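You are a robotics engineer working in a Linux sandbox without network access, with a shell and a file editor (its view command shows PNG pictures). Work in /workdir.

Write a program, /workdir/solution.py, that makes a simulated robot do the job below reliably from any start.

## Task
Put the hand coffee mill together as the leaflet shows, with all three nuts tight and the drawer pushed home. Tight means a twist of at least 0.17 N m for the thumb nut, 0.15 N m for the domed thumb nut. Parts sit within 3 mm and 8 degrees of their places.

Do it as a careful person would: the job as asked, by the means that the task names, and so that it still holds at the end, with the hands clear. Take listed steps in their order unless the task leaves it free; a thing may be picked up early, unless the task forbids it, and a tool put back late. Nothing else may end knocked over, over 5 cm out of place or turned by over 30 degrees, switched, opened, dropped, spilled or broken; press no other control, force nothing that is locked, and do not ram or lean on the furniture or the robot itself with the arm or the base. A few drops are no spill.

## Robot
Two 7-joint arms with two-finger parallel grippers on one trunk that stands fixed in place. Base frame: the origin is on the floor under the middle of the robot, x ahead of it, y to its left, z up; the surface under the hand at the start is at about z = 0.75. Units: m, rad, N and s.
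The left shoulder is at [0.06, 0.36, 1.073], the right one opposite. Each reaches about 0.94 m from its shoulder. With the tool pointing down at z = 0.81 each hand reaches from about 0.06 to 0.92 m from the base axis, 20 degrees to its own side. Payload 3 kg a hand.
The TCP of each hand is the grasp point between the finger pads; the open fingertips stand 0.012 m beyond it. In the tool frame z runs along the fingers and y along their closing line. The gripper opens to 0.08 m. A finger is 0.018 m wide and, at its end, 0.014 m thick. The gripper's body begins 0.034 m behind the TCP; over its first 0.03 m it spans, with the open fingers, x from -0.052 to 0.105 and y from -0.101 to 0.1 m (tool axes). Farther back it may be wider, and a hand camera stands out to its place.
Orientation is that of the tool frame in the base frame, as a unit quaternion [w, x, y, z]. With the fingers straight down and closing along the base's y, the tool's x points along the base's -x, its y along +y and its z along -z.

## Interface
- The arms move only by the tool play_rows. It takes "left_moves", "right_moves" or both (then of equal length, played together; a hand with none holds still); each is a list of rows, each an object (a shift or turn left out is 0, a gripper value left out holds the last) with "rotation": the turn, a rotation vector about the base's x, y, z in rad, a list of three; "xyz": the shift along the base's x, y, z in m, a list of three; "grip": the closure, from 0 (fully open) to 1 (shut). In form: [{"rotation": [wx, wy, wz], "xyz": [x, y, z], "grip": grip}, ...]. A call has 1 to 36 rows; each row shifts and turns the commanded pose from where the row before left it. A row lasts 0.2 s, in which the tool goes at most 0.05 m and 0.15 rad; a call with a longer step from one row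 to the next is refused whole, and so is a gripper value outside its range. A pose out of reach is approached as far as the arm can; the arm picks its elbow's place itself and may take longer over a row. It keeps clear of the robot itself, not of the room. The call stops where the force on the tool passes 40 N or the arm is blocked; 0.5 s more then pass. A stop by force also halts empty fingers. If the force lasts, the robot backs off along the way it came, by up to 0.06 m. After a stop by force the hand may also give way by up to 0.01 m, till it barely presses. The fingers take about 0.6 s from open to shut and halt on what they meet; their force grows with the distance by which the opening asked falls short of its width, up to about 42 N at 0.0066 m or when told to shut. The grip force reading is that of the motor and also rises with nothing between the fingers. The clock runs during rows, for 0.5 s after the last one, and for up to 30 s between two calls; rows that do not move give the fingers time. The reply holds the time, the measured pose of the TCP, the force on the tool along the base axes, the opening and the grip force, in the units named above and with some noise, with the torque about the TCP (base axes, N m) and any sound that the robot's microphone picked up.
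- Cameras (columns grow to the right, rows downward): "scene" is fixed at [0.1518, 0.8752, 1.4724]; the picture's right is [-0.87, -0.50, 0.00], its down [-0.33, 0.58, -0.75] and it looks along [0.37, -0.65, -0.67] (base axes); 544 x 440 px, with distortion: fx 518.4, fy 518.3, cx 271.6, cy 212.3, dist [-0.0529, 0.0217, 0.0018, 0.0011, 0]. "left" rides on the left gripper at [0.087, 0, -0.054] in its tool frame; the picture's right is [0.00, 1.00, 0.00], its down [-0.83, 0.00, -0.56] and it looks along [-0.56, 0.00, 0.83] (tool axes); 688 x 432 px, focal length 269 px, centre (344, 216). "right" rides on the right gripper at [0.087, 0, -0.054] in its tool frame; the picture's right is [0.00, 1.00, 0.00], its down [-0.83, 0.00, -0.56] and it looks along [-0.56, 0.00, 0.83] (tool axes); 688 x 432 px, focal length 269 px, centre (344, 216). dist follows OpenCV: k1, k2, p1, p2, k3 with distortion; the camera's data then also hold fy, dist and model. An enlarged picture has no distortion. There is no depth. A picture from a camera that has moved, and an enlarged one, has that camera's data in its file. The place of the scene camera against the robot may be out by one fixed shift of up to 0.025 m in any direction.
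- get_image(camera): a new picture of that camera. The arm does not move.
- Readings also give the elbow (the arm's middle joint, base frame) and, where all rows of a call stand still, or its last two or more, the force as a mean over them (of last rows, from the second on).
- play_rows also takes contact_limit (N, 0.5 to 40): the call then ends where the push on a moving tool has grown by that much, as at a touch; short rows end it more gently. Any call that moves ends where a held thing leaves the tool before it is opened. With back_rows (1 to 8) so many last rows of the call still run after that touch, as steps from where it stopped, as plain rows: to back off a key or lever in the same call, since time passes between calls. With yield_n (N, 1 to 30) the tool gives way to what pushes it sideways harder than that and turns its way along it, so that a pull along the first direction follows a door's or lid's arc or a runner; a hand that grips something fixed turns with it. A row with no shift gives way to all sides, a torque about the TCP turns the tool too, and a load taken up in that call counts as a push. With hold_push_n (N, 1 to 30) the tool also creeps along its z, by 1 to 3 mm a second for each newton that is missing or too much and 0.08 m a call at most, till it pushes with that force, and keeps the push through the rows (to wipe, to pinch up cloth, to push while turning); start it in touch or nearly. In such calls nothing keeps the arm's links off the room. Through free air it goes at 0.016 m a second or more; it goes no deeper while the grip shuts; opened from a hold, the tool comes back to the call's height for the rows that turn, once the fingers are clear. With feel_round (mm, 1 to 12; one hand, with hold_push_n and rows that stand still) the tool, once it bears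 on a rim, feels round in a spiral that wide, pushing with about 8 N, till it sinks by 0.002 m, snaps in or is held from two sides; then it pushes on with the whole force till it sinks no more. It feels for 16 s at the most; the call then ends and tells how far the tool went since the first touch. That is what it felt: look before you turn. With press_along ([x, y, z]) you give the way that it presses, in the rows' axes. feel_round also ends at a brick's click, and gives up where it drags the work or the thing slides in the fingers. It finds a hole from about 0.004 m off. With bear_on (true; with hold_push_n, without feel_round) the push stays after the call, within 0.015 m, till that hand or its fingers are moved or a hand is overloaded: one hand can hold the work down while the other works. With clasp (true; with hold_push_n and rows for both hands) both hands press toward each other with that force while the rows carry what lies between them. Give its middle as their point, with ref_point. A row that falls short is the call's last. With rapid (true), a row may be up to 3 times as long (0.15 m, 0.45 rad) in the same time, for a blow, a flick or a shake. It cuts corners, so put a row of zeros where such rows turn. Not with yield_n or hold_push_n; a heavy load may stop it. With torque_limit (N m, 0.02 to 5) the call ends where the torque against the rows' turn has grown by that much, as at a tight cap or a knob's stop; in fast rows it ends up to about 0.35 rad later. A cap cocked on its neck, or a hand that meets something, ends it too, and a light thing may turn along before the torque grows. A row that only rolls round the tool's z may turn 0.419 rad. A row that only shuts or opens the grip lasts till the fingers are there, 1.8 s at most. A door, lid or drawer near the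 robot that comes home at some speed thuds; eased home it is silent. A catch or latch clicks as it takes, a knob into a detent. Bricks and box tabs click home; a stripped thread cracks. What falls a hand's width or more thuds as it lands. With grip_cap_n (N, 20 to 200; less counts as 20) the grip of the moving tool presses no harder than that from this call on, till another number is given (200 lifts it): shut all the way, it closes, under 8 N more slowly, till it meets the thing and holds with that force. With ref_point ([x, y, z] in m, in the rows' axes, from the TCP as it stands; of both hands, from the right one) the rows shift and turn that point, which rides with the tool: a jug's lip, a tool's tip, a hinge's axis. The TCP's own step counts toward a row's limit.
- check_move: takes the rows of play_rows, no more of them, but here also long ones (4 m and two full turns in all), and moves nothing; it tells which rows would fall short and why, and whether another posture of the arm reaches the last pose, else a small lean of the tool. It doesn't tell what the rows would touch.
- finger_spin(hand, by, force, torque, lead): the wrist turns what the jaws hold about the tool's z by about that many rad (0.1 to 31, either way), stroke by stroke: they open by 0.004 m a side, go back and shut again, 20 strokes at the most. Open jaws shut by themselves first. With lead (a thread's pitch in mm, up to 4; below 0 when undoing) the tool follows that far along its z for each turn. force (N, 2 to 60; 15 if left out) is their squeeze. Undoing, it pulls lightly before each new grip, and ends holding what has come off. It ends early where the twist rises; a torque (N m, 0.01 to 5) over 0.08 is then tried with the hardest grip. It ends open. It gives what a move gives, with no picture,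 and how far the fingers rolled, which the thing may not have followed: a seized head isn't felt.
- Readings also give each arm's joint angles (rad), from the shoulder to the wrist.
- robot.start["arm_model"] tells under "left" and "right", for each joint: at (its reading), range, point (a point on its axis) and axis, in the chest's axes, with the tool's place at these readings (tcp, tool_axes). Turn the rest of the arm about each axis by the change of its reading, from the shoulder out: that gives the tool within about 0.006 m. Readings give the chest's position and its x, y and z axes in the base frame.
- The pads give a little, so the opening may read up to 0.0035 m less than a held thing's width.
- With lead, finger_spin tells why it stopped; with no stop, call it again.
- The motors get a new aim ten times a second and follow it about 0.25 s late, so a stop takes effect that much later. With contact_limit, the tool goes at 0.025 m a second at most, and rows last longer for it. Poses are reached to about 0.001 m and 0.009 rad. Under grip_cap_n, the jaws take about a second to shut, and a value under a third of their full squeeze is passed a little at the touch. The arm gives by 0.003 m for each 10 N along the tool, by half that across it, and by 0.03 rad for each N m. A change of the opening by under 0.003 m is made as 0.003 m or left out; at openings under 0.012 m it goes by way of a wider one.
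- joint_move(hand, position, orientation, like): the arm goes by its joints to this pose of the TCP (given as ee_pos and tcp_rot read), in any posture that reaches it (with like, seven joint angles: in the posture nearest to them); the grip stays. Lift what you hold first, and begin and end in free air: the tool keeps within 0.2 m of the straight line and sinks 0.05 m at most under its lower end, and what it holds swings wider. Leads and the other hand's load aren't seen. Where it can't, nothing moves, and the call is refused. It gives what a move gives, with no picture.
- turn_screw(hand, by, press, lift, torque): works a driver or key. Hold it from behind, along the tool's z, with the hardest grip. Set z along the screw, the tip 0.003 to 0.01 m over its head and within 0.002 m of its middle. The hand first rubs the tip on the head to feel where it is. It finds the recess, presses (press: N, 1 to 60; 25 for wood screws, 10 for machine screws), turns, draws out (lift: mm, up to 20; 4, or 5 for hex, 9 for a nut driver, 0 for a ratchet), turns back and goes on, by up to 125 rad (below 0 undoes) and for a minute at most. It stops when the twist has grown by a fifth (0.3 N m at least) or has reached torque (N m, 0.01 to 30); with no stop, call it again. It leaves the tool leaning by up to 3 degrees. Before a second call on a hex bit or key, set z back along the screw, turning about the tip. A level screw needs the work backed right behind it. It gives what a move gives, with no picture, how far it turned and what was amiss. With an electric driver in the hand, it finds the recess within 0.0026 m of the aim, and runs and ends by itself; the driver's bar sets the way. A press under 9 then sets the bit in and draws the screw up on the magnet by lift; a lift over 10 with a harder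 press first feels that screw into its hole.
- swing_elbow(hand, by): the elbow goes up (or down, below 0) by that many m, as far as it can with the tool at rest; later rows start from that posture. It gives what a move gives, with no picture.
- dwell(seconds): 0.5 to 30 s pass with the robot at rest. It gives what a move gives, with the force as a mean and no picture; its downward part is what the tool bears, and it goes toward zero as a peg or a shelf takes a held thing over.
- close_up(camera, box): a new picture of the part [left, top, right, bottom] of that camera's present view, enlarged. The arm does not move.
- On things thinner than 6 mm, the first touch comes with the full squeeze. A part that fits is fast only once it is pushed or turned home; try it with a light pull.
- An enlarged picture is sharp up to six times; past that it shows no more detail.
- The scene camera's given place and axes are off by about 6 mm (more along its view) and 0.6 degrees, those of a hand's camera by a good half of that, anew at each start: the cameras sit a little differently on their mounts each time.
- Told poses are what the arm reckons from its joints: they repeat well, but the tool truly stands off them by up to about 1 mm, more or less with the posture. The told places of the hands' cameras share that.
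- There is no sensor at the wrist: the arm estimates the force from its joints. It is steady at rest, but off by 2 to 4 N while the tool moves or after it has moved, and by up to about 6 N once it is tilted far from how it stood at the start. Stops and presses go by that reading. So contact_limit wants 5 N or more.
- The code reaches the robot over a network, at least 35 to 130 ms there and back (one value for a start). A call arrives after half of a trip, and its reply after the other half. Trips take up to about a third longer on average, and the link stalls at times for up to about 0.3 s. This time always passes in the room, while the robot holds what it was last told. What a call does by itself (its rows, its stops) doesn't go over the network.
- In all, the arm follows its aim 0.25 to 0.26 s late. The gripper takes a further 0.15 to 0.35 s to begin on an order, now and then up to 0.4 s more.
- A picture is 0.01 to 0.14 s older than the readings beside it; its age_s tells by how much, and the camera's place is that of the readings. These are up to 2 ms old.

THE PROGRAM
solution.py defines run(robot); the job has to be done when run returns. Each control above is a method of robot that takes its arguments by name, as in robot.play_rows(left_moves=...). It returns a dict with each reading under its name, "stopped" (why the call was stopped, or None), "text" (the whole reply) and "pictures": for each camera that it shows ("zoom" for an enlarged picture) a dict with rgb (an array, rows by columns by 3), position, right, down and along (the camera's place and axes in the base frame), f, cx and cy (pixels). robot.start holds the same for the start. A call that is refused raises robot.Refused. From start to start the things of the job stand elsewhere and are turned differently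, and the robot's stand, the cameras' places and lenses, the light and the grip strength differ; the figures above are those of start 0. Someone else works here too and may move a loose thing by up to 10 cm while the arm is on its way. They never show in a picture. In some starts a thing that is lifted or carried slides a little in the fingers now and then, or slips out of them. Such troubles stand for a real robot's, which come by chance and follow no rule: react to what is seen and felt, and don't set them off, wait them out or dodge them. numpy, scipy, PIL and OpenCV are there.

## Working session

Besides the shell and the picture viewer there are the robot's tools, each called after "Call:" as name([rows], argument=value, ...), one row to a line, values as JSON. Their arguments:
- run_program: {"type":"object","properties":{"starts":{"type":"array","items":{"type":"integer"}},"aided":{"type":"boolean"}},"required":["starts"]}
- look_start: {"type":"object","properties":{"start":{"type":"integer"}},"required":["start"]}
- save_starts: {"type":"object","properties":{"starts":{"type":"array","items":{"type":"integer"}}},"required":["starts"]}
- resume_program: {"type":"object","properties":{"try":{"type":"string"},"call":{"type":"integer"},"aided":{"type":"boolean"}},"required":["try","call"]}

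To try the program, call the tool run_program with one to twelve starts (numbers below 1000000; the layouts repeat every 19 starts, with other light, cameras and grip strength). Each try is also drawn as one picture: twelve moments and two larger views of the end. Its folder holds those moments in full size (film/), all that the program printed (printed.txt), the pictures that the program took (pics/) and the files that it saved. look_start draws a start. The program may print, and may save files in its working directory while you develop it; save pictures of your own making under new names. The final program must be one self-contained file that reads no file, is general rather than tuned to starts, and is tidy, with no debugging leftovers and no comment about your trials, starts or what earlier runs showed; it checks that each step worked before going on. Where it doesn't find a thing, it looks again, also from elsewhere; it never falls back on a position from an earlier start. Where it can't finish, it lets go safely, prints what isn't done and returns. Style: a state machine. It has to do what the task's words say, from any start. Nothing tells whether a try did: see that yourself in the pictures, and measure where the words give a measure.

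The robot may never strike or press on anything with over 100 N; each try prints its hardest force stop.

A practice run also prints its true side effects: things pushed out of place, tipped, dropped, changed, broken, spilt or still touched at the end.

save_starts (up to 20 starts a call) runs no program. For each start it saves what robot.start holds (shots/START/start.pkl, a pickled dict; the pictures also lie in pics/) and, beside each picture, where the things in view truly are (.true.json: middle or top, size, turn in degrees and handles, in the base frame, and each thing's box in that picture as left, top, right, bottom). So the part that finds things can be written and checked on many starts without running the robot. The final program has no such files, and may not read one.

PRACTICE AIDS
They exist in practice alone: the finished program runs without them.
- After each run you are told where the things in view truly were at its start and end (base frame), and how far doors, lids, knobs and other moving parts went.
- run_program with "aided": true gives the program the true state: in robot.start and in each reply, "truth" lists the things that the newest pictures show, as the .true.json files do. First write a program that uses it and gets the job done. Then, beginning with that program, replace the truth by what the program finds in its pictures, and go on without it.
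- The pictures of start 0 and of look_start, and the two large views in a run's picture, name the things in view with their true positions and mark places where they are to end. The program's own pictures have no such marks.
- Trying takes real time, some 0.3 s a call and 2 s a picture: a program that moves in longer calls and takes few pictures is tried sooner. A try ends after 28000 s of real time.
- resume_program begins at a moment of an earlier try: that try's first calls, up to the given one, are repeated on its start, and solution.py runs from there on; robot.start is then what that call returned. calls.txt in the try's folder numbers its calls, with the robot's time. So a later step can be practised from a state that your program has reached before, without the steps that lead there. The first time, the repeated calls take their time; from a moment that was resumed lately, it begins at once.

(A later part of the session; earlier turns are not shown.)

```bash
cd /workdir; cat dev/h_job.py
```

```text
# --------------------------------------------------------------------------- the job

PLINTH = 67 * MM            # how far before its entry the drawer's far end lies on the case's plinth
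STEP_UP = 8 * MM            # how much too high it is brought there
HOME = 1.5 * MM             # how near to its seat a nut has to be seen
SETBACKS_A_STEP, MOVES_A_STEP = 10, 16
TIME_ALLOWED = 4000         # s


class NoRoom(Setback):
    """The margins leave a hand no way to do its work."""


class State(Enum):
    SURVEY = auto()         # find the parts and the obstacles
    PLAN = auto()           # choose what to do next
    FIND = auto()           # look for a part whose place is not known
    MEASURE = auto()        # see how the spindle's square is turned
    GRASP = auto()
    CARRY = auto()
    SEAT = auto()           # put the held part into its place on the mill
    CHECK = auto()          # see that it sits there
    SET_DOWN = auto()       # put the held part on the table
    SHOVE = auto()          # push a part that no hand can take into another place or pose
    TIGHTEN = auto()
    PUSH = auto()           # push the drawer home
    RECOVER = auto()        # get free after a setback
    LEAVE = auto()          # take the hands clear and tell what is not done
    END = auto()


class Job:
    """The state machine. Each state is a method that returns the next one, or raises a setback."""

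    def __init__(self, robot):
        self.crew = Crew(robot)
        self.bench = self.crew.bench
        self.step = self.bench.case         # the first part of the leaflet that is not done
        self.move = None
        self.ways_out = {}                  # for a hand in a tight place, the pose that frees it
        self.setbacks, self.moves = Counter(), Counter()
        self.surveyed = self.measured = False

    def run(self):
        state = State.SURVEY
        while state is not State.END:
            try:
                state = getattr(self, state.name.lower())()
            except Exception as trouble:
                state = self.take_note(trouble)

    def take_note(self, trouble):
        """Books a setback; after every few, the whole table is looked over afresh."""
        print(f"{self.step.name}: {trouble}")
        self.setbacks[self.step] += 1
        if self.setbacks[self.step] % 4 == 0:
            self.surveyed = False
        if isinstance(trouble, Dropped):
            self.lose_hold()
        if isinstance(trouble, NoRoom):
            self.bench.caution = max(self.bench.caution / 2, 0.2)
        return State.RECOVER if self.setbacks[self.step] < SETBACKS_A_STEP + 4 else State.LEAVE

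    def lose_hold(self):
        hold, self.crew.hold = self.crew.hold, None
        if hold:
            frame = hold.arm.tool @ inverse(hold.grip)
            hold.part.frame, hold.part.known = shifted(frame, Z * (TABLE - lowest(hold.part.shape, frame))), False

    def come_out(self):
        while self.ways_out:
            arm, tool = self.ways_out.popitem()
            arm.go(tool)

    # ---- choosing and finding

    def survey(self):
        self.crew.survey()
        self.surveyed = True
        return State.PLAN

    def missing(self):
        """A part that has to be found before going on."""
        return next((part for part in self.bench.parts
                     if not part.known and (part is self.step or part.frame is not None)), None)

    def plan(self):
        bench = self.bench
        if all(part.done for part in bench.parts):
            return State.LEAVE
        if self.step.done:
            self.step, bench.caution = next(part for part in bench.parts if not part.done), 1
        part, clock = self.step, max(arm.reading["t"] for arm in bench.arms)
        if self.setbacks[part] >= SETBACKS_A_STEP or self.moves[part] >= MOVES_A_STEP or clock > TIME_ALLOWED:
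            return State.LEAVE
        if not self.surveyed:
            return State.SURVEY
        if self.missing():
            return State.FIND
        if part.mounted:
            return State.PUSH if part is bench.drawer else State.TIGHTEN
        if part is bench.crank and not self.measured:
            return State.MEASURE
        self.moves[part] += 1
        if part is bench.case:
            self.move = None if self.moves[part] > 8 or bench.roomy(part.frame, 1 / self.moves[part]) else bench.relocation()
            part.done = self.move is None
            return State.PLAN if part.done else State.GRASP
        self.move = next(filter(None, bench.moves(part)), None)
        if self.move is None and bench.caution == 1:
            part.known, part.spoilt = False, ()
            raise NoRoom("no hand can get at it")
        return State.GRASP if self.move else State.SHOVE

    def find(self):
        crew, part = self.crew, self.missing()
        if part is self.bench.case:
            views = [view for view, in crew.tour([0 * X])]
            crew.spot_case(views)
            crew.measure_case(views)
            return State.PLAN
        if part.frame is None or not (part is self.step and crew.search_entry(part)
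                                      or crew.examine(part, part.frame) or crew.search_near(part)):
            step = 0.05 * level(2.4 * self.setbacks[self.step])
            if not crew.search(part, [view for view, in crew.tour([step])], TABLE_TOP):
                part.frame = None
                raise Setback(f"the {part.name} is nowhere to be seen")
        if part is self.step:
            self.bench.admit(part)
        return State.PLAN

    def measure(self):
        crew, bench, arm = self.crew, self.bench, self.bench.left
        bench.kept_side = next((side for _, side, _, _ in bench.brakes(bench.built(bench.crank))), math.nan)
        crew.call_in(arm)
        square = carry(bench.spindle.frame, Z * SQUARE * MM)
        for tool in islice(bench.viewpoints(arm, square, 0.01, heading_of(arm.tool), (0,)), 0, None, 3):
            with suppress(NoWay):
                crew.travel(arm, tool)
                crew.sight_case(arm)
                self.measured = crew.sight_square(arm)
            if self.measured:
                return State.PLAN
        raise Setback("the spindle's square is not to be seen")

    # ---- taking and placing

    def grasp(self):
        crew, hold = self.crew, self.move.hold
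        arm, part, before = hold.arm, hold.part, hold.part.frame
        crew.call_in(arm)
        if self.move.fitting and part is self.bench.drawer:
            crew.face_case(arm, heading_of(self.move.goal @ hold.grip))     # the held drawer hides the case
        part.spoilt += (part.frame @ hold.grip,)
        crew.travel(arm, shifted(part.frame @ hold.grip, Z * HOVER), min(hold.width + TO_TAKE, SPAN))
        lying = lowest(part.shape, part.frame) < TABLE + 3 * MM and tilt_of(part.frame) < 0.1
        part.known = crew.sight(arm, part, LYING if lying else ANYHOW)
        if not part.known or apart(part.frame, before) > 5 * MM or np.linalg.norm(turn_between(part.frame, before)) > 0.2:
            part.spoilt = part.spoilt[:-1]
            return State.PLAN
        tool = part.frame @ hold.grip
        self.ways_out[arm] = shifted(tool, Z * HOVER)
        arm.go(shifted(tool, Z * 18 * MM))
        if arm.feel(tool) > 2 * MM:
            raise Setback(f"the fingers met something on the way down to the {part.name}")
        arm.settle(tool)
        arm.grip(0)
        if not hold.width - 4 * MM < arm.opening < hold.width + 2 * MM:
            arm.grip(min(hold.width + TO_TAKE, SPAN))
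            part.known = False
            raise Setback(f"the fingers did not close on the {part.name} as they should")
        crew.hold, part.spoilt = hold._replace(grip=inverse(part.frame) @ arm.tool), ()
        self.ways_out.clear()
        arm.shift(Z * (8 * MM if part is self.bench.case else RISE))
        lifted = arm.tool @ inverse(crew.hold.grip)
        self.check_hold()
        if lying and self.move.fitting and np.linalg.norm(turn_between(part.frame, lifted) * (1, 1, 0)) > 0.1:
            raise Setback(f"the {part.name} has begun to slide in the fingers")
        return State.CARRY

    def check_hold(self):
        if not self.crew.gauge():
            raise Setback(f"the {self.crew.hold.part.name} does not sit in the fingers as it should")

    def carry(self):
        hold, goal = self.crew.hold, self.move.goal
        if not self.move.fitting:
            self.crew.travel(hold.arm, shifted(goal @ hold.grip, Z * 14 * MM))
            return State.SET_DOWN
        if apart(hold.grip, self.move.hold.grip) > 2 * MM or not np.allclose(hold.grip, self.move.hold.grip, atol=0.08):
            goal = self.bench.landing(hold, self.bench.cloud(hold.part), {})[1]
        if goal is None:
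            raise Setback(f"the {hold.part.name} has turned in the fingers")
        gate = shifted(goal @ hold.grip, self.bench.way(hold.part) * hold.part.gates[0] * MM)
        if hold.part in self.bench.nuts:
            for tool in self.bench.round_hopper(hold.arm, gate):
                self.crew.travel(hold.arm, tool)
        self.crew.travel(hold.arm, shifted(gate, Z * STEP_UP) if hold.part is self.bench.drawer else gate)
        return State.SEAT

    def aim(self, gate):
        """The tool pose that puts the held part at its entry, from fresh measures of both."""
        crew, bench = self.crew, self.bench
        arm, part = crew.hold.arm, crew.hold.part
        self.check_hold()
        crew.sight_case(arm)
        over_spindle = part.entry[2, 3] + gate * part.way[2] > 0.13
        if over_spindle:
            crew.sight_square(arm)
        entry = bench.nearest_entry(part)
        if np.linalg.norm(turn_between(part.frame, entry)) > 0.85:
            raise Setback(f"the {part.name} has turned in the fingers")
        if over_spindle:
            entry[:2, 3] = bench.spindle.frame[:2, 3]
        return entry @ crew.hold.grip

    def advance(self, gate, end):
        """Takes the held part from one distance before its entry to a lesser one, or else back; tells which."""
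        arm, part = self.crew.hold.arm, self.crew.hold.part
        tool, way = self.aim(gate), self.bench.way(part)
        if apart(arm.tool, shifted(tool, way * gate)) > 3 * MM:
            arm.go(shifted(tool, way * gate))
            tool = self.aim(gate)
        arm.settle(shifted(tool, way * gate))
        goal, allowed = shifted(tool, way * end), 2 * MM if end > 0 else part.slack - end
        if arm.feel(goal) < allowed or arm.wriggle(goal, -way) < allowed:
            return True
        arm.go(shifted(tool, way * gate))
        return False

    def slide_in(self):
        """Sets the drawer's far end on the plinth, which gives it its height, and slides it in as far as the hand
        has room; tells whether it went."""
        self.check_hold()
        arm, drawer, grip, width = self.crew.hold
        entry, way, cloud = self.bench.nearest_entry(drawer), self.bench.way(drawer), self.bench.cloud(drawer)
        tool = pivoted(entry, entry[:3, 3], entry[:3, 0] * -0.015) @ grip
        for back, up in ((drawer.gates[0] * MM, STEP_UP), (PLINTH, STEP_UP), (PLINTH, 0)):
            arm.settle(shifted(tool, way * back + Z * up))
        spare = min(room(shifted(tool, Z * rise), width + TO_LET_GO, cloud, 1) for rise in (0, CLEAR))
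        goal = shifted(tool, -way * np.clip(spare - 5 * MM, 0, 10 * MM))
        short = arm.feel(goal)
        if short > 3 * MM:
            short = arm.wriggle(goal, -way)
            arm.shift(way * max(-short, 0))
        return short < drawer.slack

    def seat(self):
        crew, bench = self.crew, self.bench
        arm, part = crew.hold.arm, crew.hold.part
        way, stops = bench.way(part), np.array([*part.gates, -1]) * MM
        self.ways_out[arm], self.measured = arm.tool, False
        if not (self.slide_in() if part is bench.drawer else
                all(any(self.advance(*stage) for _ in range(3)) for stage in zip(stops, stops[1:]))):
            raise Setback(f"the {part.name} will not go in")
        part.frame, part.mounted = bench.on_way(part, arm.tool @ inverse(crew.hold.grip)), True
        width, crew.hold = crew.hold.width, None
        self.ways_out.clear()
        arm.grip(width + TO_LET_GO)
        arm.shift(Z * CLEAR)
        arm.shift(way * max(part.gates[0] * MM - CLEAR, 10 * MM))
        return State.CHECK

    def check(self):
        hold, part = self.move.hold, self.step
        self.crew.sight_case(hold.arm)
        part.known = self.crew.sight(hold.arm, part, SEATED, swung(part.frame, hold.grip, SAGS))
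        if not self.bench.admit(part):
            raise Setback(f"the {part.name} does not sit in its place")
        return State.PLAN

    def set_down(self):
        crew, seen = self.crew, self.crew.gauge()
        arm, part, grip, width = crew.hold
        if seen and np.linalg.norm(turn_between(part.frame, self.move.goal)) < 0.25:
            arm.settle(shifted(self.move.goal @ grip, Z * 10 * MM))
        foot = min(lowest(part.shape, arm.tool @ inverse(grip)) + 1 * MM, underside(arm.tool))
        arm.feel(shifted(arm.tool, Z * (TABLE - foot)))
        self.lose_hold()
        arm.grip(min(width + TO_LET_GO, SPAN))
        arm.shift(Z * HOVER)
        if tilt_of(part.frame) < 0.3:
            part.frame = upright(part.frame)
            part.known = crew.sight(arm, part, LYING)
        return State.PLAN

    def shove(self):
        part = self.step
        for arm, start, end in islice(self.bench.shoves(part), 1):
            self.crew.call_in(arm)
            self.crew.travel(arm, shifted(start, Z * HOVER), 0)
            if arm.feel(start) < 2 * MM:
                arm.feel(end)
            arm.shift(Z * HOVER)
            part.frame = shifted(part.frame, (end - start)[:3, 3])
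        part.known, part.spoilt = False, ()
        raise NoRoom("no hand can get at it as it lay")

    # ---- screwing and pushing

    def over_nut(self, nut, heading):
        """The tool pose that grips a nut on its thread, and how far the nut has yet to go down."""
        crew, bench = self.crew, self.bench
        crew.sight_case(bench.left)
        home = bench.home(nut)[:3, 3]
        nut.frame = pose((*home[:2], nut.frame[2, 3]))
        if not crew.sight(bench.left, nut, ON_AXIS):
            nut.mounted = nut.known = False
            raise Setback(f"the {nut.name} is not on its thread")
        return bench.screw_tool(nut, nut.frame[:3, 3], heading), nut.frame[2, 3] - home[2]

    def run_down(self, nut, heading, sweep):
        """Screws a nut on till it has come home and the fingers slip on it, then tries whether it is tight."""
        arm = self.bench.left
        tool, gap = self.over_nut(nut, heading)
        arm.go(shifted(tool, Z * 14 * MM))
        if arm.feel(tool) > 2 * MM:
            raise Setback(f"the fingers met something on the way down to the {nut.name}")
        stroke, gaps = arm.stroke_rows(sweep, nut.pinches[0].width * MM, SCREW_OPENING), [gap]
        while len(gaps) < 7 or gaps[-7] - gaps[-1] > 1 * MM:
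            arm.settle(tool)
            arm.play(stroke * (36 // len(stroke)))
            tool, gap = self.over_nut(nut, heading)
            gaps.append(gap)
            if max(gaps[-3:]) < HOME:
                arm.settle(tool)
                tight = arm.withstands(nut.twist * (1.05 if self.setbacks[nut] else 1.2))
                arm.go(tool)
                if tight:
                    return
        raise Setback(f"the {nut.name} does not go home")

    def stop_crank(self):
        """Puts the right hand in the way of the crank's knob; returns that side and the window left for the nut."""
        crew, bench = self.crew, self.bench
        crew.park(bench.left)
        for least in (FAIR_SWEEP, LEAST_SWEEP):
            for stop, side, heading, sweep in bench.brakes(bench.cloud(bench.dome, bench.crank), least):
                if abs(wrap(side - yaw_of(bench.crank.frame))) > KNOB_ROOM:
                    with suppress(NoWay):
                        crew.travel(bench.right, stop @ pose(-Z * STAND_OFF), 0)
                        self.ways_out[bench.right] = bench.right.tool
                        bench.right.go(stop)
                        return side, heading, sweep
        raise NoRoom("there is no room to stop the crank")

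    def turn_crank(self, heading, sweep):
        """Turns the crank, by its tight nut, to the side where the leaflet shows it."""
        bench, arm = self.bench, self.bench.left
        for _ in range(12):
            self.crew.sight_crank(arm)
            ahead = wrap(yaw_of(bench.crank.frame) - yaw_of(bench.case.frame) - 3.06) + 3.06
            if ahead < 0.06:
                return
            angle = min(ahead, sweep)
            arm.settle(self.over_nut(bench.dome, heading)[0])
            arm.play(arm.stroke_rows(angle, bench.dome.pinches[0].width * MM, SCREW_OPENING))
            bench.crank.frame = bench.crank.frame @ pose(yaw=-angle)

    def tighten(self):
        crew, bench, nut = self.crew, self.bench, self.step
        left, right = bench.arms
        if nut is bench.dome:
            side, heading, sweep = self.stop_crank()
        else:
            heading, sweep = bench.window(nut, bench.cloud(nut))
            if sweep < LEAST_SWEEP:
                raise NoRoom("there is no room to turn it")
            crew.call_in(left)
        crew.travel(left, shifted(bench.screw_tool(nut, nut.frame[:3, 3], heading), Z * HOVER), SCREW_OPENING)
        self.ways_out[left] = left.tool
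        self.run_down(nut, heading, sweep)
        nut.done = True
        if nut is bench.dome:
            bench.crank.frame = pose(bench.crank.frame[:3, 3], yaw=side + 0.3)
            right.go(self.ways_out.pop(right))
            self.turn_crank(heading, sweep)
        self.come_out()
        return State.PLAN

    def push(self):
        crew, bench, drawer = self.crew, self.bench, self.bench.drawer
        arm, tool = bench.pusher(bench.cloud(drawer)) or (None, None)
        if arm is None:
            raise NoRoom("there is no room to push it")
        grip, way, back = inverse(bench.case.frame) @ tool, bench.way(drawer), drawer.rest_of_way * MM
        crew.call_in(arm)
        for beyond in (1, 3, 6, None):
            crew.travel(arm, shifted(bench.case.frame @ grip, way * (back + RUN_UP) + Z * OUTLOOK), 0)
            crew.sight_case(arm)
            places = [shifted(bench.home(drawer), way * out) for out in np.arange(0, 0.09, 0.012)]
            seen = crew.sight(arm, drawer, (0.003, 0.003, 0.002, 0.02, 0.02, 0.02), far=places)
            off = carry(drawer.frame, DRAWER_KNOB) - carry(bench.home(drawer), DRAWER_KNOB)
            if seen and off @ way < 1 * MM:
                drawer.done = True
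                return State.PLAN
            if beyond:
                arm.go(shifted(bench.case.frame @ grip, off + way * (max(back - off @ way, 0) + RUN_UP)))
                self.ways_out[arm] = arm.tool
                short = arm.feel(shifted(bench.case.frame @ grip, -way * beyond * MM), 12)
                drawer.frame = shifted(bench.home(drawer), way * max(short - beyond * MM, 0))
                self.come_out()
        drawer.known = drawer.mounted = seen
        raise Setback("the drawer does not go home")

    # ---- getting free

    def recover(self):
        crew, bench = self.crew, self.bench
        if crew.hold and crew.hold.arm.opening < 0.4 * crew.hold.width:
            self.lose_hold()
        self.come_out()
        hold = crew.hold
        if hold is None:
            return State.PLAN
        cloud = np.vstack([bench.cloud(hold.part), bench.case.cloud[:0 if hold.part is bench.case else None]])
        here = hold.part.middle(hold.arm.tool @ inverse(hold.grip))
        spots = [here[:2], *bench.free_spots(here, cloud)]
        for goal, _ in bench.set_downs(hold, spots, cloud, heading_of(hold.arm.tool)):
            self.move = Move(hold, goal, False)
            return State.CARRY
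        self.move = Move(hold, hold.arm.tool @ inverse(hold.grip), False)
        return State.SET_DOWN

    def leave(self):
        hold, self.crew.hold = self.crew.hold, None
        for arm in self.bench.arms:
            with suppress(Exception):
                if hold and hold.arm is arm:
                    arm.feel(shifted(arm.tool, Z * (TABLE + 15 * MM - arm.tool[2, 3])))
                    arm.grip(min(arm.opening + TO_TAKE, SPAN))
                self.crew.park(arm)
        undone = [part.name for part in self.bench.parts if not part.done]
        print(f"Not done: {', '.join(undone)}." if undone else "The mill is put together.")
        return State.END


def run(robot):
    Job(robot).run()
```

```bash
cd /workdir; cat dev/c_parts.py dev/d_arm.py
```

```text
# --------------------------------------------------------------------------- the mill's parts

LID = 87                    # height of the case's top, mm
SQUARE = 100.7              # height of the middle of the square on the spindle, mm
PITCH = 1 * MM              # of all three threads
STUD = 58.1                 # the studs stand this far out along both axes, mm
DRAWER_KNOB = np.array([0, -26.8, 19.5]) * MM       # where the drawer is pushed, in its axes


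def cap(radius, foot, top, steps=6):
    """The corners of a rounded top."""
    angles = np.linspace(0, math.pi / 2, steps)[:-1]
    return [(radius * math.cos(a), foot + (top - foot) * math.sin(a)) for a in angles] + [(0, top)]


def case_shape():
    """The drawer's opening faces -y."""
    shape = Shape(2.0).box((-73.9, 73.9), (-73.9, 73.9), (75.4, LID)).circle(24.4, (0, 0, LID))
    shape.box((-73.5, 73.5), (-73.5, 73.5), (0, 12), edges=False)
    shape.box((-64, 64), (-64, 64), (12, 75.4), edges=False)
    for side in (-1, 1):
        shape.line(*[(side * x, y, LID) for x, y in ((24.5, 6.3), (33.6, 6.3), (33.6, -6.3), (24.5, -6.3))])
        shape.lathe([(2.9, LID), (2.9, 103.5), (2, 105.2), (0, 105.2)], (side * STUD, side * STUD, 0), soft=(1,))
    shape.cloud = shape.cloud[np.linalg.norm(shape.cloud[:, :2], axis=1) > 24.4 * MM]
    return shape


def opening_shape():
    """The rim of the drawer's opening in the case."""
    shape = Shape(1.5).line((-41.2, -64.2, 13), (-41.2, -64.2, 51.5), (41.2, -64.2, 51.5), (41.2, -64.2, 13))
    return shape.box((-64, 64), (-64, 64), (12, 75.4), edges=False)


THREADED_TIP = [(2.85, 105.2), (2.85, 115.7), (1.9, 117.3), (0, 117.3)]


def spindle_shape():
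    shape = Shape(0.7).lathe([(0, 0), (4, 0), (4, 13.2), (16.6, 13.2), (7.7, 37.2), (4.92, 37.2), (4.92, 96.2),
                              (0, 96.2)])
    shape.box((-3.25, 3.25), (-3.25, 3.25), (96.2, 105.2), edges=False)
    return shape.lathe(THREADED_TIP, soft=(1,))


def square_shape():
    """The spindle's upper end, about the middle of its square."""
    shape = Shape(0.3).box((-3.25, 3.25), (-3.25, 3.25), (-4.5, 4.5))
    shape.lathe([(4.92, -12), (4.92, -4.5), (0, -4.5)])
    return shape.lathe(THREADED_TIP, (0, 0, -SQUARE), soft=(1,))


def ears_shape():
    """The two lugs of the ring burr."""
    return Shape(1.0).box((22.8, 32.5), (-5, 5), (16, 20)).box((-22.8, -32.5), (-5, 5), (16, 20))


def ring_shape():
    return ears_shape().lathe([(15, 0), (22.5, 0), (23.5, 1), (23.5, 30), (22.5, 31), (18.45, 31), (12.9, 18), (15, 0)],
                              soft=(6,))


def hopper_shape():
    shape = Shape(1.2).lathe([(24.4, 0), (34.1, 0), (34.1, 3.9), (27.6, 3.9), (27.6, 9.2), (41.3, 39.9), (38.05, 39.9),
                              (24.4, 8.4), (24.4, 0)], soft=(4, 7))
    shape.lathe([(5.4, 27), (11, 27), (11, 52.9), (10, 53.9), (5.4, 53.9), (5.4, 27)])
    for side in (-1, 1):
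        shape.box((side * 32, side * 93), (-11, 11), (0, 3.5)).circle(4, (side * 82.2, 0, 3.5))
    return shape


def nut_shape():
    return Shape(0.6).lathe([(3.3, 0), (6.7, 0), (6.7, 8), (12.53, 8), (12.53, 17), (11.5, 18), (3.3, 18), (3.3, 0)])


def collar_shape():
    return Shape(0.7).lathe([(6.1, 0), (15, 0), (16, 1), (16, 7), (15, 8), (6.1, 8), (5.55, 4), (6.1, 0)], soft=(6,))


def crank_shape():
    """The hub lies at the origin, the knob along +x."""
    shape = Shape(0.8).lathe([(0, 0), (10.45, 0), (10.45, 9.4), (9.85, 10), (0, 10)])
    shape.line(*[(3.7 * x, 3.7 * y, 10) for x, y in ((1, 1), (-1, 1), (-1, -1), (1, -1), (1, 1))])
    shape.box((8.5, 91.9), (-5.6, 5.6), (4, 7.8))
    knob = [(0, 0), (5, 0), (5, 4), (6, 7.8), (6, 16.5), (9.8, 17.5), (12.85, 20.5)] + cap(12.85, 31.6, 38)
    return shape.lathe(knob, (85, 0, 0), soft=range(4, 12))


def dome_shape():
    return Shape(0.6).lathe([(0, 0), (12.53, 0), (12.53, 13.2)] + cap(12.2, 13.2, 19.5, 7), soft=range(4, 9))


def drawer_shape():
    """The origin lies at the foot of the front's inner face, and the knob points along -y."""
    shape = Shape(2.0).box((-44.7, 44.7), (-7.6, 0), (0, 42)).box((-40, 40), (111.4, 116.2), (0, 36))
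    shape.box((-35.2, 35.2), (0, 111.4), (0, 5))
    for side in (-1, 1):
        shape.box((side * 40, side * 35.2), (0, 111.4), (0, 36))
    knob = [(3.9, 0), (3.9, 7.5), (8.7, 10.4), (8.7, 17.7), (6.7, 19.2), (0, 19.2)]
    return shape.lathe(knob, (0, -7.6, 21), turn(X * math.pi / 2), soft=(2, 3))


def bottle_shape():
    """A square syrup bottle, which is no part of the mill."""
    return Shape(2.0).box((-24, 24), (-24, 24), (5, 105)).lathe([(14, 105), (14, 133), (10, 133)])


ROUND = 24                  # the symmetry of a part that looks alike all round
ACROSS, ALONG = (Y, -Y), (X, -X)

# Where the fingers may close on a part: the middle between them and the closing lines (None for any line across
# its z), in its axes; the width; how far the fingertips go past the middle; whether the part can be fitted so.
Pinch = namedtuple("Pinch", "centre closings width depth fits", defaults=(True,))


def seat(x, y, z, yaw=0.0):
    return pose(np.array([x, y, z]) * MM, yaw=yaw)


@dataclass(eq=False)
class Part:
    """A part of the mill: what it looks like, how it is held and fitted, and what is known of it."""

    name: str
    shape: Shape
    symmetry: int                   # how many turns about its z look alike
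    tint: tuple                     # see View.tint
    pinches: list
    entry: np.ndarray = None        # where the hand lets go of it, in the case's axes
    gates: tuple = ()               # how far before the entry the hand stops to take aim, mm
    way: tuple = (0, 0, 1)          # from the entry back along the way that it comes
    rest_of_way: float = 0          # how far it is then screwed or pushed on, mm
    twist: float = 0                # at which it counts as tight, N m
    reversible: bool = False
    frame: np.ndarray = None        # its pose when last seen
    known: bool = False
    mounted: bool = False
    done: bool = False
    spoilt: tuple = ()              # tool poses at which taking it has failed
    in_vain: tuple = ()             # places where it has been looked for since it was lost

    @cached_property
    def rests(self):
        ups = [up for up in stable_ups(self.shape, self.symmetry) if not (self.reversible and up[2] < -0.9)]
        return [Rest(self.shape, up, self.symmetry) for up in ups]

    @property
    def slack(self):
        """How far short of its entry it may come to rest, as a nut does on the start of its thread."""
        return (2 + 0.3 * self.rest_of_way) * MM

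    @property
    def cloud(self):
        return carry(self.frame, self.shape.cloud)

    def corners(self, margin=6 * MM):
        return carry(self.frame, list(product(*(self.shape.bounds + [[-margin], [margin]]).T)))

    def middle(self, frame=None):
        return carry(self.frame if frame is None else frame, self.shape.bounds.mean(0))


def mill_parts():
    """The parts in the order of the leaflet."""
    plate = [Pinch(48.3 * side * axis + 82 * Z, (axis, -axis), 51.3, 5) for axis in (Y, X) for side in (-1, 1)]
    walls = [Pinch((37.6 * side, y, 29), ALONG, 4.8, 7, y < 20) for y in (18, 56, 96) for side in (-1, 1)]
    nuts = [Part(f"{which} thumb nut", nut_shape(), ROUND, (0.15, -0.56), [Pinch((0, 0, 13), None, 25, 6.5)],
                 seat(side * STUD, side * STUD, 98), (11,), rest_of_way=7, twist=0.17)
            for which, side in (("first", 1), ("second", -1))]
    return [
        Part("case", case_shape(), 2, (0.35, -0.2), plate),
        Part("spindle", spindle_shape(), ROUND, (0.08, -0.06), [Pinch((0, 0, 82), None, 9.8, 6)],
             seat(0, 0, 54), (56, 17)),
        Part("ring burr", ring_shape(), 2, (0.04, 0.0),
             [Pinch((0, 0, 26), None, 47, 3.6), *(Pinch((0, 0, z), None, 47, 5, False) for z in (14, 4))],
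             seat(0, 0, 67), (111, 24)),
        Part("hopper", hopper_shape(), 2, (0.44, -1.1),
             [Pinch((0, 0, 48.5), None, 22, 6), Pinch((0, 0, 51), None, 22, 4, False),
              Pinch((0, 0, 2), ACROSS, 68.2, 4, False)], seat(0, 0, LID, math.pi / 4), (91, 60, 21)),
        *nuts,
        Part("collar", collar_shape(), ROUND, (0.77, -0.13), [Pinch((0, 0, 4), None, 32, 2.8)],
             seat(0, 0, 141), (34,), reversible=True),
        Part("crank", crank_shape(), 1, (0.07, 0.06),
             [Pinch((0, 0, 5), (Y,), 20.9, 3.8), Pinch((45, 0, 5.9), ACROSS, 11.2, 4.7, False),
              Pinch((85, 0, 27), None, 25.7, 6, False), Pinch((45, 0, 5.9), (Z, -Z), 3.8, 4, False)],
             seat(0, 0, 150), (33,)),
        Part("domed nut", dome_shape(), ROUND, (0.03, 0.03), [Pinch((0, 0, 6.6), None, 25, 5.2)],
             seat(0, 0, 165), (11,), rest_of_way=5, twist=0.15),
        Part("drawer", drawer_shape(), 1, (0.33, -0.27), [*walls, Pinch((0, 113.8, 29), ACROSS, 4.8, 7, False)],
             seat(0, -118, 12.8), (86,), (0, -1, 0), 53.8),
    ]


# --------------------------------------------------------------------------- the arms

DOWN = np.diag([-1.0, 1.0, -1.0])
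CAMERA = pose((0.0866, 0, -0.0539), turn(-Y * 0.5975) @ turn(Z * math.pi / 2))
SPAN = 0.08                 # the widest opening
TOUCH = 8                   # the push, in N, at which a guarded move stops

# The hand as boxes (lowest corner, highest corner) in the tool's axes, and the wrist behind it as a rod.
BODY = np.array([[(-22, -101, -60), (22, 101, -34)], [(-32, -104, -125), (32, 104, -60)],
                 [(-52, -25, -90), (-22, 25, -45)]]) * MM
CAMERA_BOXES = np.array([[(70, -16, -72), (106, 16, -35)], [(22, -8, -100), (70, 8, -62)]]) * MM
HULL = np.vstack([BODY, CAMERA_BOXES])
HULL_CORNERS = np.vstack([list(product(*box.T)) for box in HULL])
FINGER = np.array([[(-9.3, 0, -6.6), (9.3, 14.5, 12)], [(-10.5, 7, -16), (10.5, 21, -6.6)],
                   [(-10.8, 12, -34), (10.8, 28, -16)]]) * MM
WRIST = (-0.15 * Z, -0.23 * Z, 0.052)


class Dropped(Setback):
    """What the hand held has left it."""


class Refused(Setback):
    """The robot would not take a call."""


class Blocked(Setback):
    """An arm was stopped on its way."""


def stance(position, heading, lean=0.0):
    """A tool pose with a level closing line. With heading 0 the camera is on the robot's side of the hand;
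    a lean above 0 raises the camera."""
    return pose(position, turn(Z * heading) @ turn(Y * lean) @ DOWN)


def heading_of(tool):
    return math.atan2(-tool[0, 1], tool[1, 1])


def tip_drop(lean):
    """How far the lowest corner of a finger lies under the TCP."""
    return (12 * math.cos(lean) + 8 * abs(math.sin(lean))) * MM


def underside(tool):
    """The height of the highest surface that the hand can work on in this pose."""
    tips = tool[2, 3] - tip_drop(math.atan2(tool[2, 0], -tool[2, 2]))
    return min(tips + 1.5 * MM, carry(tool, HULL_CORNERS)[:, 2].min() - 4 * MM)


def finger_boxes(opening):
    finger = FINGER + Y * opening / 2
    return np.vstack([finger, np.sort(finger * (1, -1, 1), axis=1)])


def boxes_shape(boxes):
    shape = Shape(3.0)
    for box in boxes:
        shape.box(*box.T / MM, edges=False)
    return shape


def gap_to_boxes(points, boxes, enough=0.03):
    """The least distance from any of the points to any of the boxes, up to enough; below 0 inside one."""
    points = points[((points > boxes[:, 0].min(0) - enough) & (points < boxes[:, 1].max(0) + enough)).all(1)]
    for low, high in boxes:
        out = np.maximum(low - points, points - high)
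        inmost = np.maximum(np.maximum(out[:, 0], out[:, 1]), out[:, 2])
        near = inmost < enough
        gaps = np.linalg.norm(np.maximum(out[near], 0), axis=1) + np.minimum(inmost[near], 0)
        enough = gaps.min(initial=enough)
    return enough


def gap_to_rod(points, a, b, radius):
    share = np.clip((points - a) @ (b - a) / ((b - a) @ (b - a)), 0, 1)
    return np.linalg.norm(points - a - np.outer(share, b - a), axis=1).min(initial=1.0) - radius


def room(tool, opening, cloud, finger_weight=3):
    """How near the hand comes to the table and to a cloud; a gap at the fingers counts for more."""
    cloud = cloud[cloud[:, 2] > min(tool[2, 3], carry(tool, HULL_CORNERS)[:, 2].min()) - 0.045]
    cloud = carry(inverse(tool), cloud[((cloud - carry(tool, -0.1 * Z)) ** 2).sum(1) < 0.22 ** 2])
    return min(finger_weight * gap_to_boxes(cloud, finger_boxes(opening)), gap_to_boxes(cloud, HULL),
               gap_to_rod(cloud, *WRIST), carry(tool, HULL_CORNERS)[:, 2].min() - TABLE)


def between(start, end, swing=None, stride=0.04):
    """Poses along a straight way, the last of them its end; swing is the change of heading."""
    if swing is None:
        swing = wrap(heading_of(end) - heading_of(start))
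    shift, rest = end[:3, 3] - start[:3, 3], turn_between(start, turn(-Z * swing) @ end[:3, :3])
    count = math.ceil(max(np.linalg.norm(shift) / stride, (abs(swing) + np.linalg.norm(rest)) / 0.135, 1))
    return [pose(start[:3, 3] + s * shift, turn(Z * s * swing) @ turn(s * rest) @ start[:3, :3])
            for s in np.arange(1, count + 1) / count]


class Arm:
    """One arm: its readings, its joints' geometry, its camera, and the calls that move it."""

    def __init__(self, robot, side):
        self.robot, self.side = robot, side
        self.reading = robot.start
        model = robot.start["arm_model"][side]
        chest = pose(robot.start["chest position"], np.array(robot.start["chest axes"]).T)
        self.rest, self.limits = np.array(model["at"]), np.array(model["range"])
        self.pivots, self.axes = carry(chest, model["point"]), unit(np.array(model["axis"]) @ chest[:3, :3].T)
        self.handed = np.sign(self.axes[0, 2])      # the two arms are mirror images
        self.tool_at_rest = self.tool
        self.parking = stance((0.35, 0.55 if side == "left" else -0.45, 1.15), 0)
        self.mount = np.eye(4)          # the camera's true pose in the axes of its told pose
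        self.calibrated = False
        self.white = self.view(robot.start["pictures"][side]).white

    # ---- readings

    def read(self, name):
        return np.array(self.reading[f"{self.side}_{name}"])

    @property
    def tool(self):
        w, x, y, z = self.read("tcp_rot")
        return pose(self.read("ee_pos"), Rotation.from_quat([x, y, z, w]).as_matrix())

    @property
    def joints(self):
        return self.read("joint angles")

    @property
    def opening(self):
        return float(self.read("opening"))

    # ---- geometry

    def links(self, joints):
        """The tool's pose, and each joint's place and axis, at these angles."""
        rotation, shift, pivots, axes = np.eye(3), np.zeros(3), [], []
        for pivot, axis, angle in zip(self.pivots, self.axes, joints - self.rest):
            pivots.append(rotation @ pivot + shift)
            axes.append(rotation @ axis)
            rotation = rotation @ turn(axis * angle)
            shift = pivots[-1] - rotation @ pivot
        return pose(shift, rotation) @ self.tool_at_rest, np.array(pivots), np.array(axes)

    def bearing(self, position):
        x, y, _ = position - self.pivots[0]
        return math.atan2(y, x)

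    def stretch(self, tool):
        """From the shoulder to the wrist, at a tool pose."""
        return carry(tool, -0.207 * Z) - self.pivots[0]

    def within_reach(self, tool, *reached):
        """A tool pose, drawn toward the shoulder if it stretches the arm both far and more than some others do."""
        out, most = self.stretch(tool), max([0.79, *(np.linalg.norm(self.stretch(one)) for one in reached)])
        return shifted(tool, -unit(out) * max(np.linalg.norm(out) - most, 0))

    def aloft(self, tool):
        """A tool pose brought to the height of the shoulder, at an easy distance from it."""
        out = (tool[:3, 3] - self.pivots[0]) * (1, 1, 0)
        return pose(self.pivots[0] + unit(out) * np.clip(np.linalg.norm(out), 0.42, 0.55) + Z * 0.04, tool[:3, :3])

    def course(self, goal, swing, righted=False):
        """Poses that lead to a goal with this change of heading; if righted, the hand points straight down between."""
        if not righted:
            return between(self.tool, goal, swing, 0.03)
        first, last = (self.within_reach(stance(tool[:3, 3], heading_of(tool))) for tool in (self.tool, goal))
        legs = (self.tool, first, 0), (first, last, swing), (last, goal, 0)
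        return [tool for leg in legs for tool in between(*leg, 0.03)]

    def slack(self, joints):
        """How far the joints are from their limits, and the elbow from being straight."""
        return min((joints - self.limits[:, 0]).min(), (self.limits[:, 1] - joints).min(), joints[3] - 0.5)

    def droop(self, joints):
        """By what angle the elbow has swung from its highest place round the line from shoulder to wrist."""
        shoulder, elbow, wrist = self.links(joints)[1][[0, 3, 4]]
        return math.acos(np.clip(unit(np.cross(wrist - shoulder, Z)) @ unit(np.cross(wrist - shoulder, elbow - shoulder)), -1, 1))

    def _approach(self, target, joints, upright=0.0):
        """The joint angles one least step nearer to a tool pose, and how far off the tool was before it."""
        tool, pivots, axes = self.links(joints)
        error = np.r_[target[:3, 3] - tool[:3, 3], 0.3 * turn_between(tool, target)]
        jacobian = np.vstack([np.cross(axes, tool[:3, 3] - pivots).T, 0.3 * axes.T])
        wish = -upright * joints * (np.arange(7) == 2)
        step = wish + jacobian.T @ np.linalg.solve(jacobian @ jacobian.T + 1e-5 * np.eye(6), error - jacobian @ wish)
        return joints + step / max(1, np.abs(step).max() / 0.5), np.linalg.norm(error)

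    def solve(self, target):
        """Joint angles for a tool pose, elbow up and well inside the limits; None if there are none."""
        out = self.stretch(target)
        if np.linalg.norm(out) > 0.81:
            return None
        bearing, middle = math.atan2(out[1], out[0]), self.limits[6].mean()
        joints = np.array([self.handed * bearing, 0.2, 0, 2.0, 0, 1.0, self.handed * (bearing - heading_of(target))])
        for count in range(16):
            joints, error = self._approach(target, joints, 0.5)
            if count > 2 and error < 0.5 * MM:
                joints[6] = middle + wrap(joints[6] - middle)
                return joints if self.slack(joints) > 0.2 and abs(joints[2]) < 0.7 and abs(joints[4]) < 1.7 else None
        return None

    def track(self, poses):
        """The joint angles that the arm will take along these poses; None if it cannot follow them freely."""
        joints = self.joints
        track = [joints]
        least = min(0.06, self.slack(joints) - 0.02)
        for target in poses:
            for _ in range(7):
                joints, error = self._approach(target, joints)
                if error < 2 * MM:
                    break
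            if error > 2 * MM or self.slack(joints) < least:
                return None
            track.append(joints)
        return track

    def forearm(self, joints):
        """The forearm as rods (one end, other end, radius); it meets the wrist from one side."""
        _, pivots, axes = self.links(joints)
        wrist, back, side = pivots[4], -self.handed * axes[4], self.handed * axes[5]
        return [(wrist, wrist + 0.08 * side, 0.052), (wrist + 0.085 * side, wrist + 0.06 * side + 0.2 * back, 0.042),
                (wrist + 0.23 * back, pivots[3], 0.066)]

    def forearm_room(self, joints, cloud):
        cloud = cloud[cloud[:, 2] > TABLE + 0.04][::3]
        return min(min(gap_to_rod(cloud, a, b, radius), min(a[2], b[2]) - radius - TABLE - 0.04)
                   for a, b, radius in self.forearm(joints))

    def cloud(self, tool, joints, opening):
        """Points over the hand, the wrist and the forearm."""
        ball = unit(np.array([way for way in product((-2, -1, 0, 1, 2), repeat=3) if max(np.abs(way)) == 2]))
        rods = [(carry(tool, WRIST[0]), carry(tool, WRIST[1]), WRIST[2]), *self.forearm(joints)]
        balls = [centre + radius * ball for a, b, radius in rods for centre in np.linspace(a, b, 5)]
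        return np.vstack([carry(tool, boxes_shape([*finger_boxes(opening), *HULL]).cloud), *balls])

    # ---- calls

    def call(self, name, **arguments):
        try:
            reply = getattr(self.robot, name)(**arguments)
        except self.robot.Refused as refusal:
            raise Refused(f"{name} was refused: {refusal}")
        if f"{self.side}_ee_pos" in reply:
            self.reading = reply
        if "left the tool" in (reply.get("stopped") or ""):
            raise Dropped("the part slipped out of the fingers")
        return reply

    def play(self, rows, guard=None):
        """Plays rows. With a guard (N) a touch ends them quietly; otherwise any stop is a setback."""
        options = {"contact_limit": guard} if guard else {}
        for first in range(0, len(rows), 36):
            stopped = self.call("play_rows", **{f"{self.side}_moves": rows[first:first + 36]}, **options)["stopped"]
            if stopped and guard:
                return
            if stopped:
                raise Blocked(f"the {self.side} arm was stopped: {stopped}")

    def follow(self, poses, opening=None, guard=None):
        poses = [self.tool, *poses]
        rows = [{"xyz": (b[:3, 3] - a[:3, 3]).tolist(), "rotation": turn_between(a, b).tolist()}
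                for a, b in zip(poses[:-1], poses[1:])]
        if opening is not None:
            rows = rows or [{}]
            rows[len(rows) // 3].update(self.grip_row(opening))
        self.play(rows, guard)

    def go(self, target):
        self.follow(between(self.tool, target, stride=0.02))

    def shift(self, shift):
        self.go(shifted(self.tool, shift))

    def settle(self, target):
        """Goes to a pose nearby and takes up what the arm falls short of it."""
        for _ in range(3):
            if apart(self.tool, target) > 0.25 * MM or np.linalg.norm(turn_between(self.tool, target)) > 0.005:
                self.go(target)

    def feel(self, target, guard=TOUCH):
        """Goes slowly to a pose, or till it touches something; returns how far it fell short."""
        way = unit(target[:3, 3] - self.tool[:3, 3])
        self.follow(between(self.tool, target, stride=5 * MM), guard=guard)
        return (target[:3, 3] - self.tool[:3, 3]) @ way

    def wriggle(self, target, way):
        """Presses along a way and feels round till the load sinks in; returns how far it then is from a pose."""
        self.call("play_rows", **{f"{self.side}_moves": [{}, {}]}, hold_push_n=TOUCH, feel_round=3, press_along=way.tolist())
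        return (target[:3, 3] - self.tool[:3, 3]) @ way

    def swing_to(self, target):
        joints = self.solve(target)
        if joints is None:
            raise Refused("the pose is out of reach")
        x, y, z, w = Rotation.from_matrix(target[:3, :3]).as_quat().tolist()
        self.call("joint_move", hand=self.side, position=target[:3, 3].tolist(), orientation=[w, x, y, z],
                  like=joints.tolist())

    def change_posture(self, target):
        """If the hand is high over everything, takes it by the joints to a pose, if need be by way of a plain one."""
        if self.tool[2, 3] > TABLE + 0.33:
            try:
                self.swing_to(target)
            except Refused:
                self.swing_to(stance(self.tool[:3, 3], self.bearing(self.tool[:3, 3])))
                self.swing_to(target)

    def raise_elbow(self):
        if self.droop(self.joints) > 0.35:
            self.call("swing_elbow", hand=self.side, by=0.3)

    def stroke_rows(self, sweep, width, opening):
        """Rows that grip a knurled head as hard as the fingers can, turn it clockwise, let go and turn back."""
        count = math.ceil(sweep / 0.38)
        there, back = ([{"rotation": [0, 0, way * sweep / count]}] * count for way in (-1, 1))
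        return [self.grip_row(width - 7 * MM), *there, self.grip_row(opening), *back]

    def withstands(self, torque):
        """Whether the knurled head between the fingers takes this twist without turning on."""
        reply = self.call("finger_spin", hand=self.side, by=0.7, force=60, torque=torque, lead=PITCH / MM)
        if reply["stopped"] and "torque asked" not in reply["stopped"]:
            raise Setback(f"the stroke was stopped: {reply['stopped']}")
        return bool(reply["stopped"]) and abs(reply["fingers rolled"]) < 0.3

    @staticmethod
    def grip_row(opening):
        return {"grip": float(np.clip(1 - opening / SPAN, 0, 1))}

    def grip(self, opening):
        self.play([self.grip_row(opening)])

    def look(self, points=None):
        """A picture of the hand's camera, enlarged round the points if there are any."""
        if points is None:
            picture = self.call("get_image", camera=self.side)["pictures"][self.side]
        else:
            lens = self.robot.start["pictures"][self.side]
            size = np.array(lens["rgb"].shape[1::-1])
            seen = carry(inverse(self.tool @ CAMERA @ self.mount), points)
            pixels = [lens["cx"], lens["cy"]] + lens["f"] * seen[:, :2] / np.maximum(seen[:, 2:], 0.01)
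            pixels = np.clip(pixels, 0, size)
            half = size / 2 * np.clip((np.ptp(pixels, axis=0) / size).max(), 1 / 6, 0.99)
            middle = np.clip((pixels.min(0) + pixels.max(0)) / 2, half, size - half)
            box = [int(round(edge)) for edge in (*(middle - half), *(middle + half))]
            picture = self.call("close_up", camera=self.side, box=box)["pictures"]["zoom"]
        return self.view(picture)

    def view(self, picture):
        view = View(picture, self.mount)
        view.screens = [(boxes_shape([*finger_boxes(self.opening), BODY[0]]), self.tool)]
        return view
```

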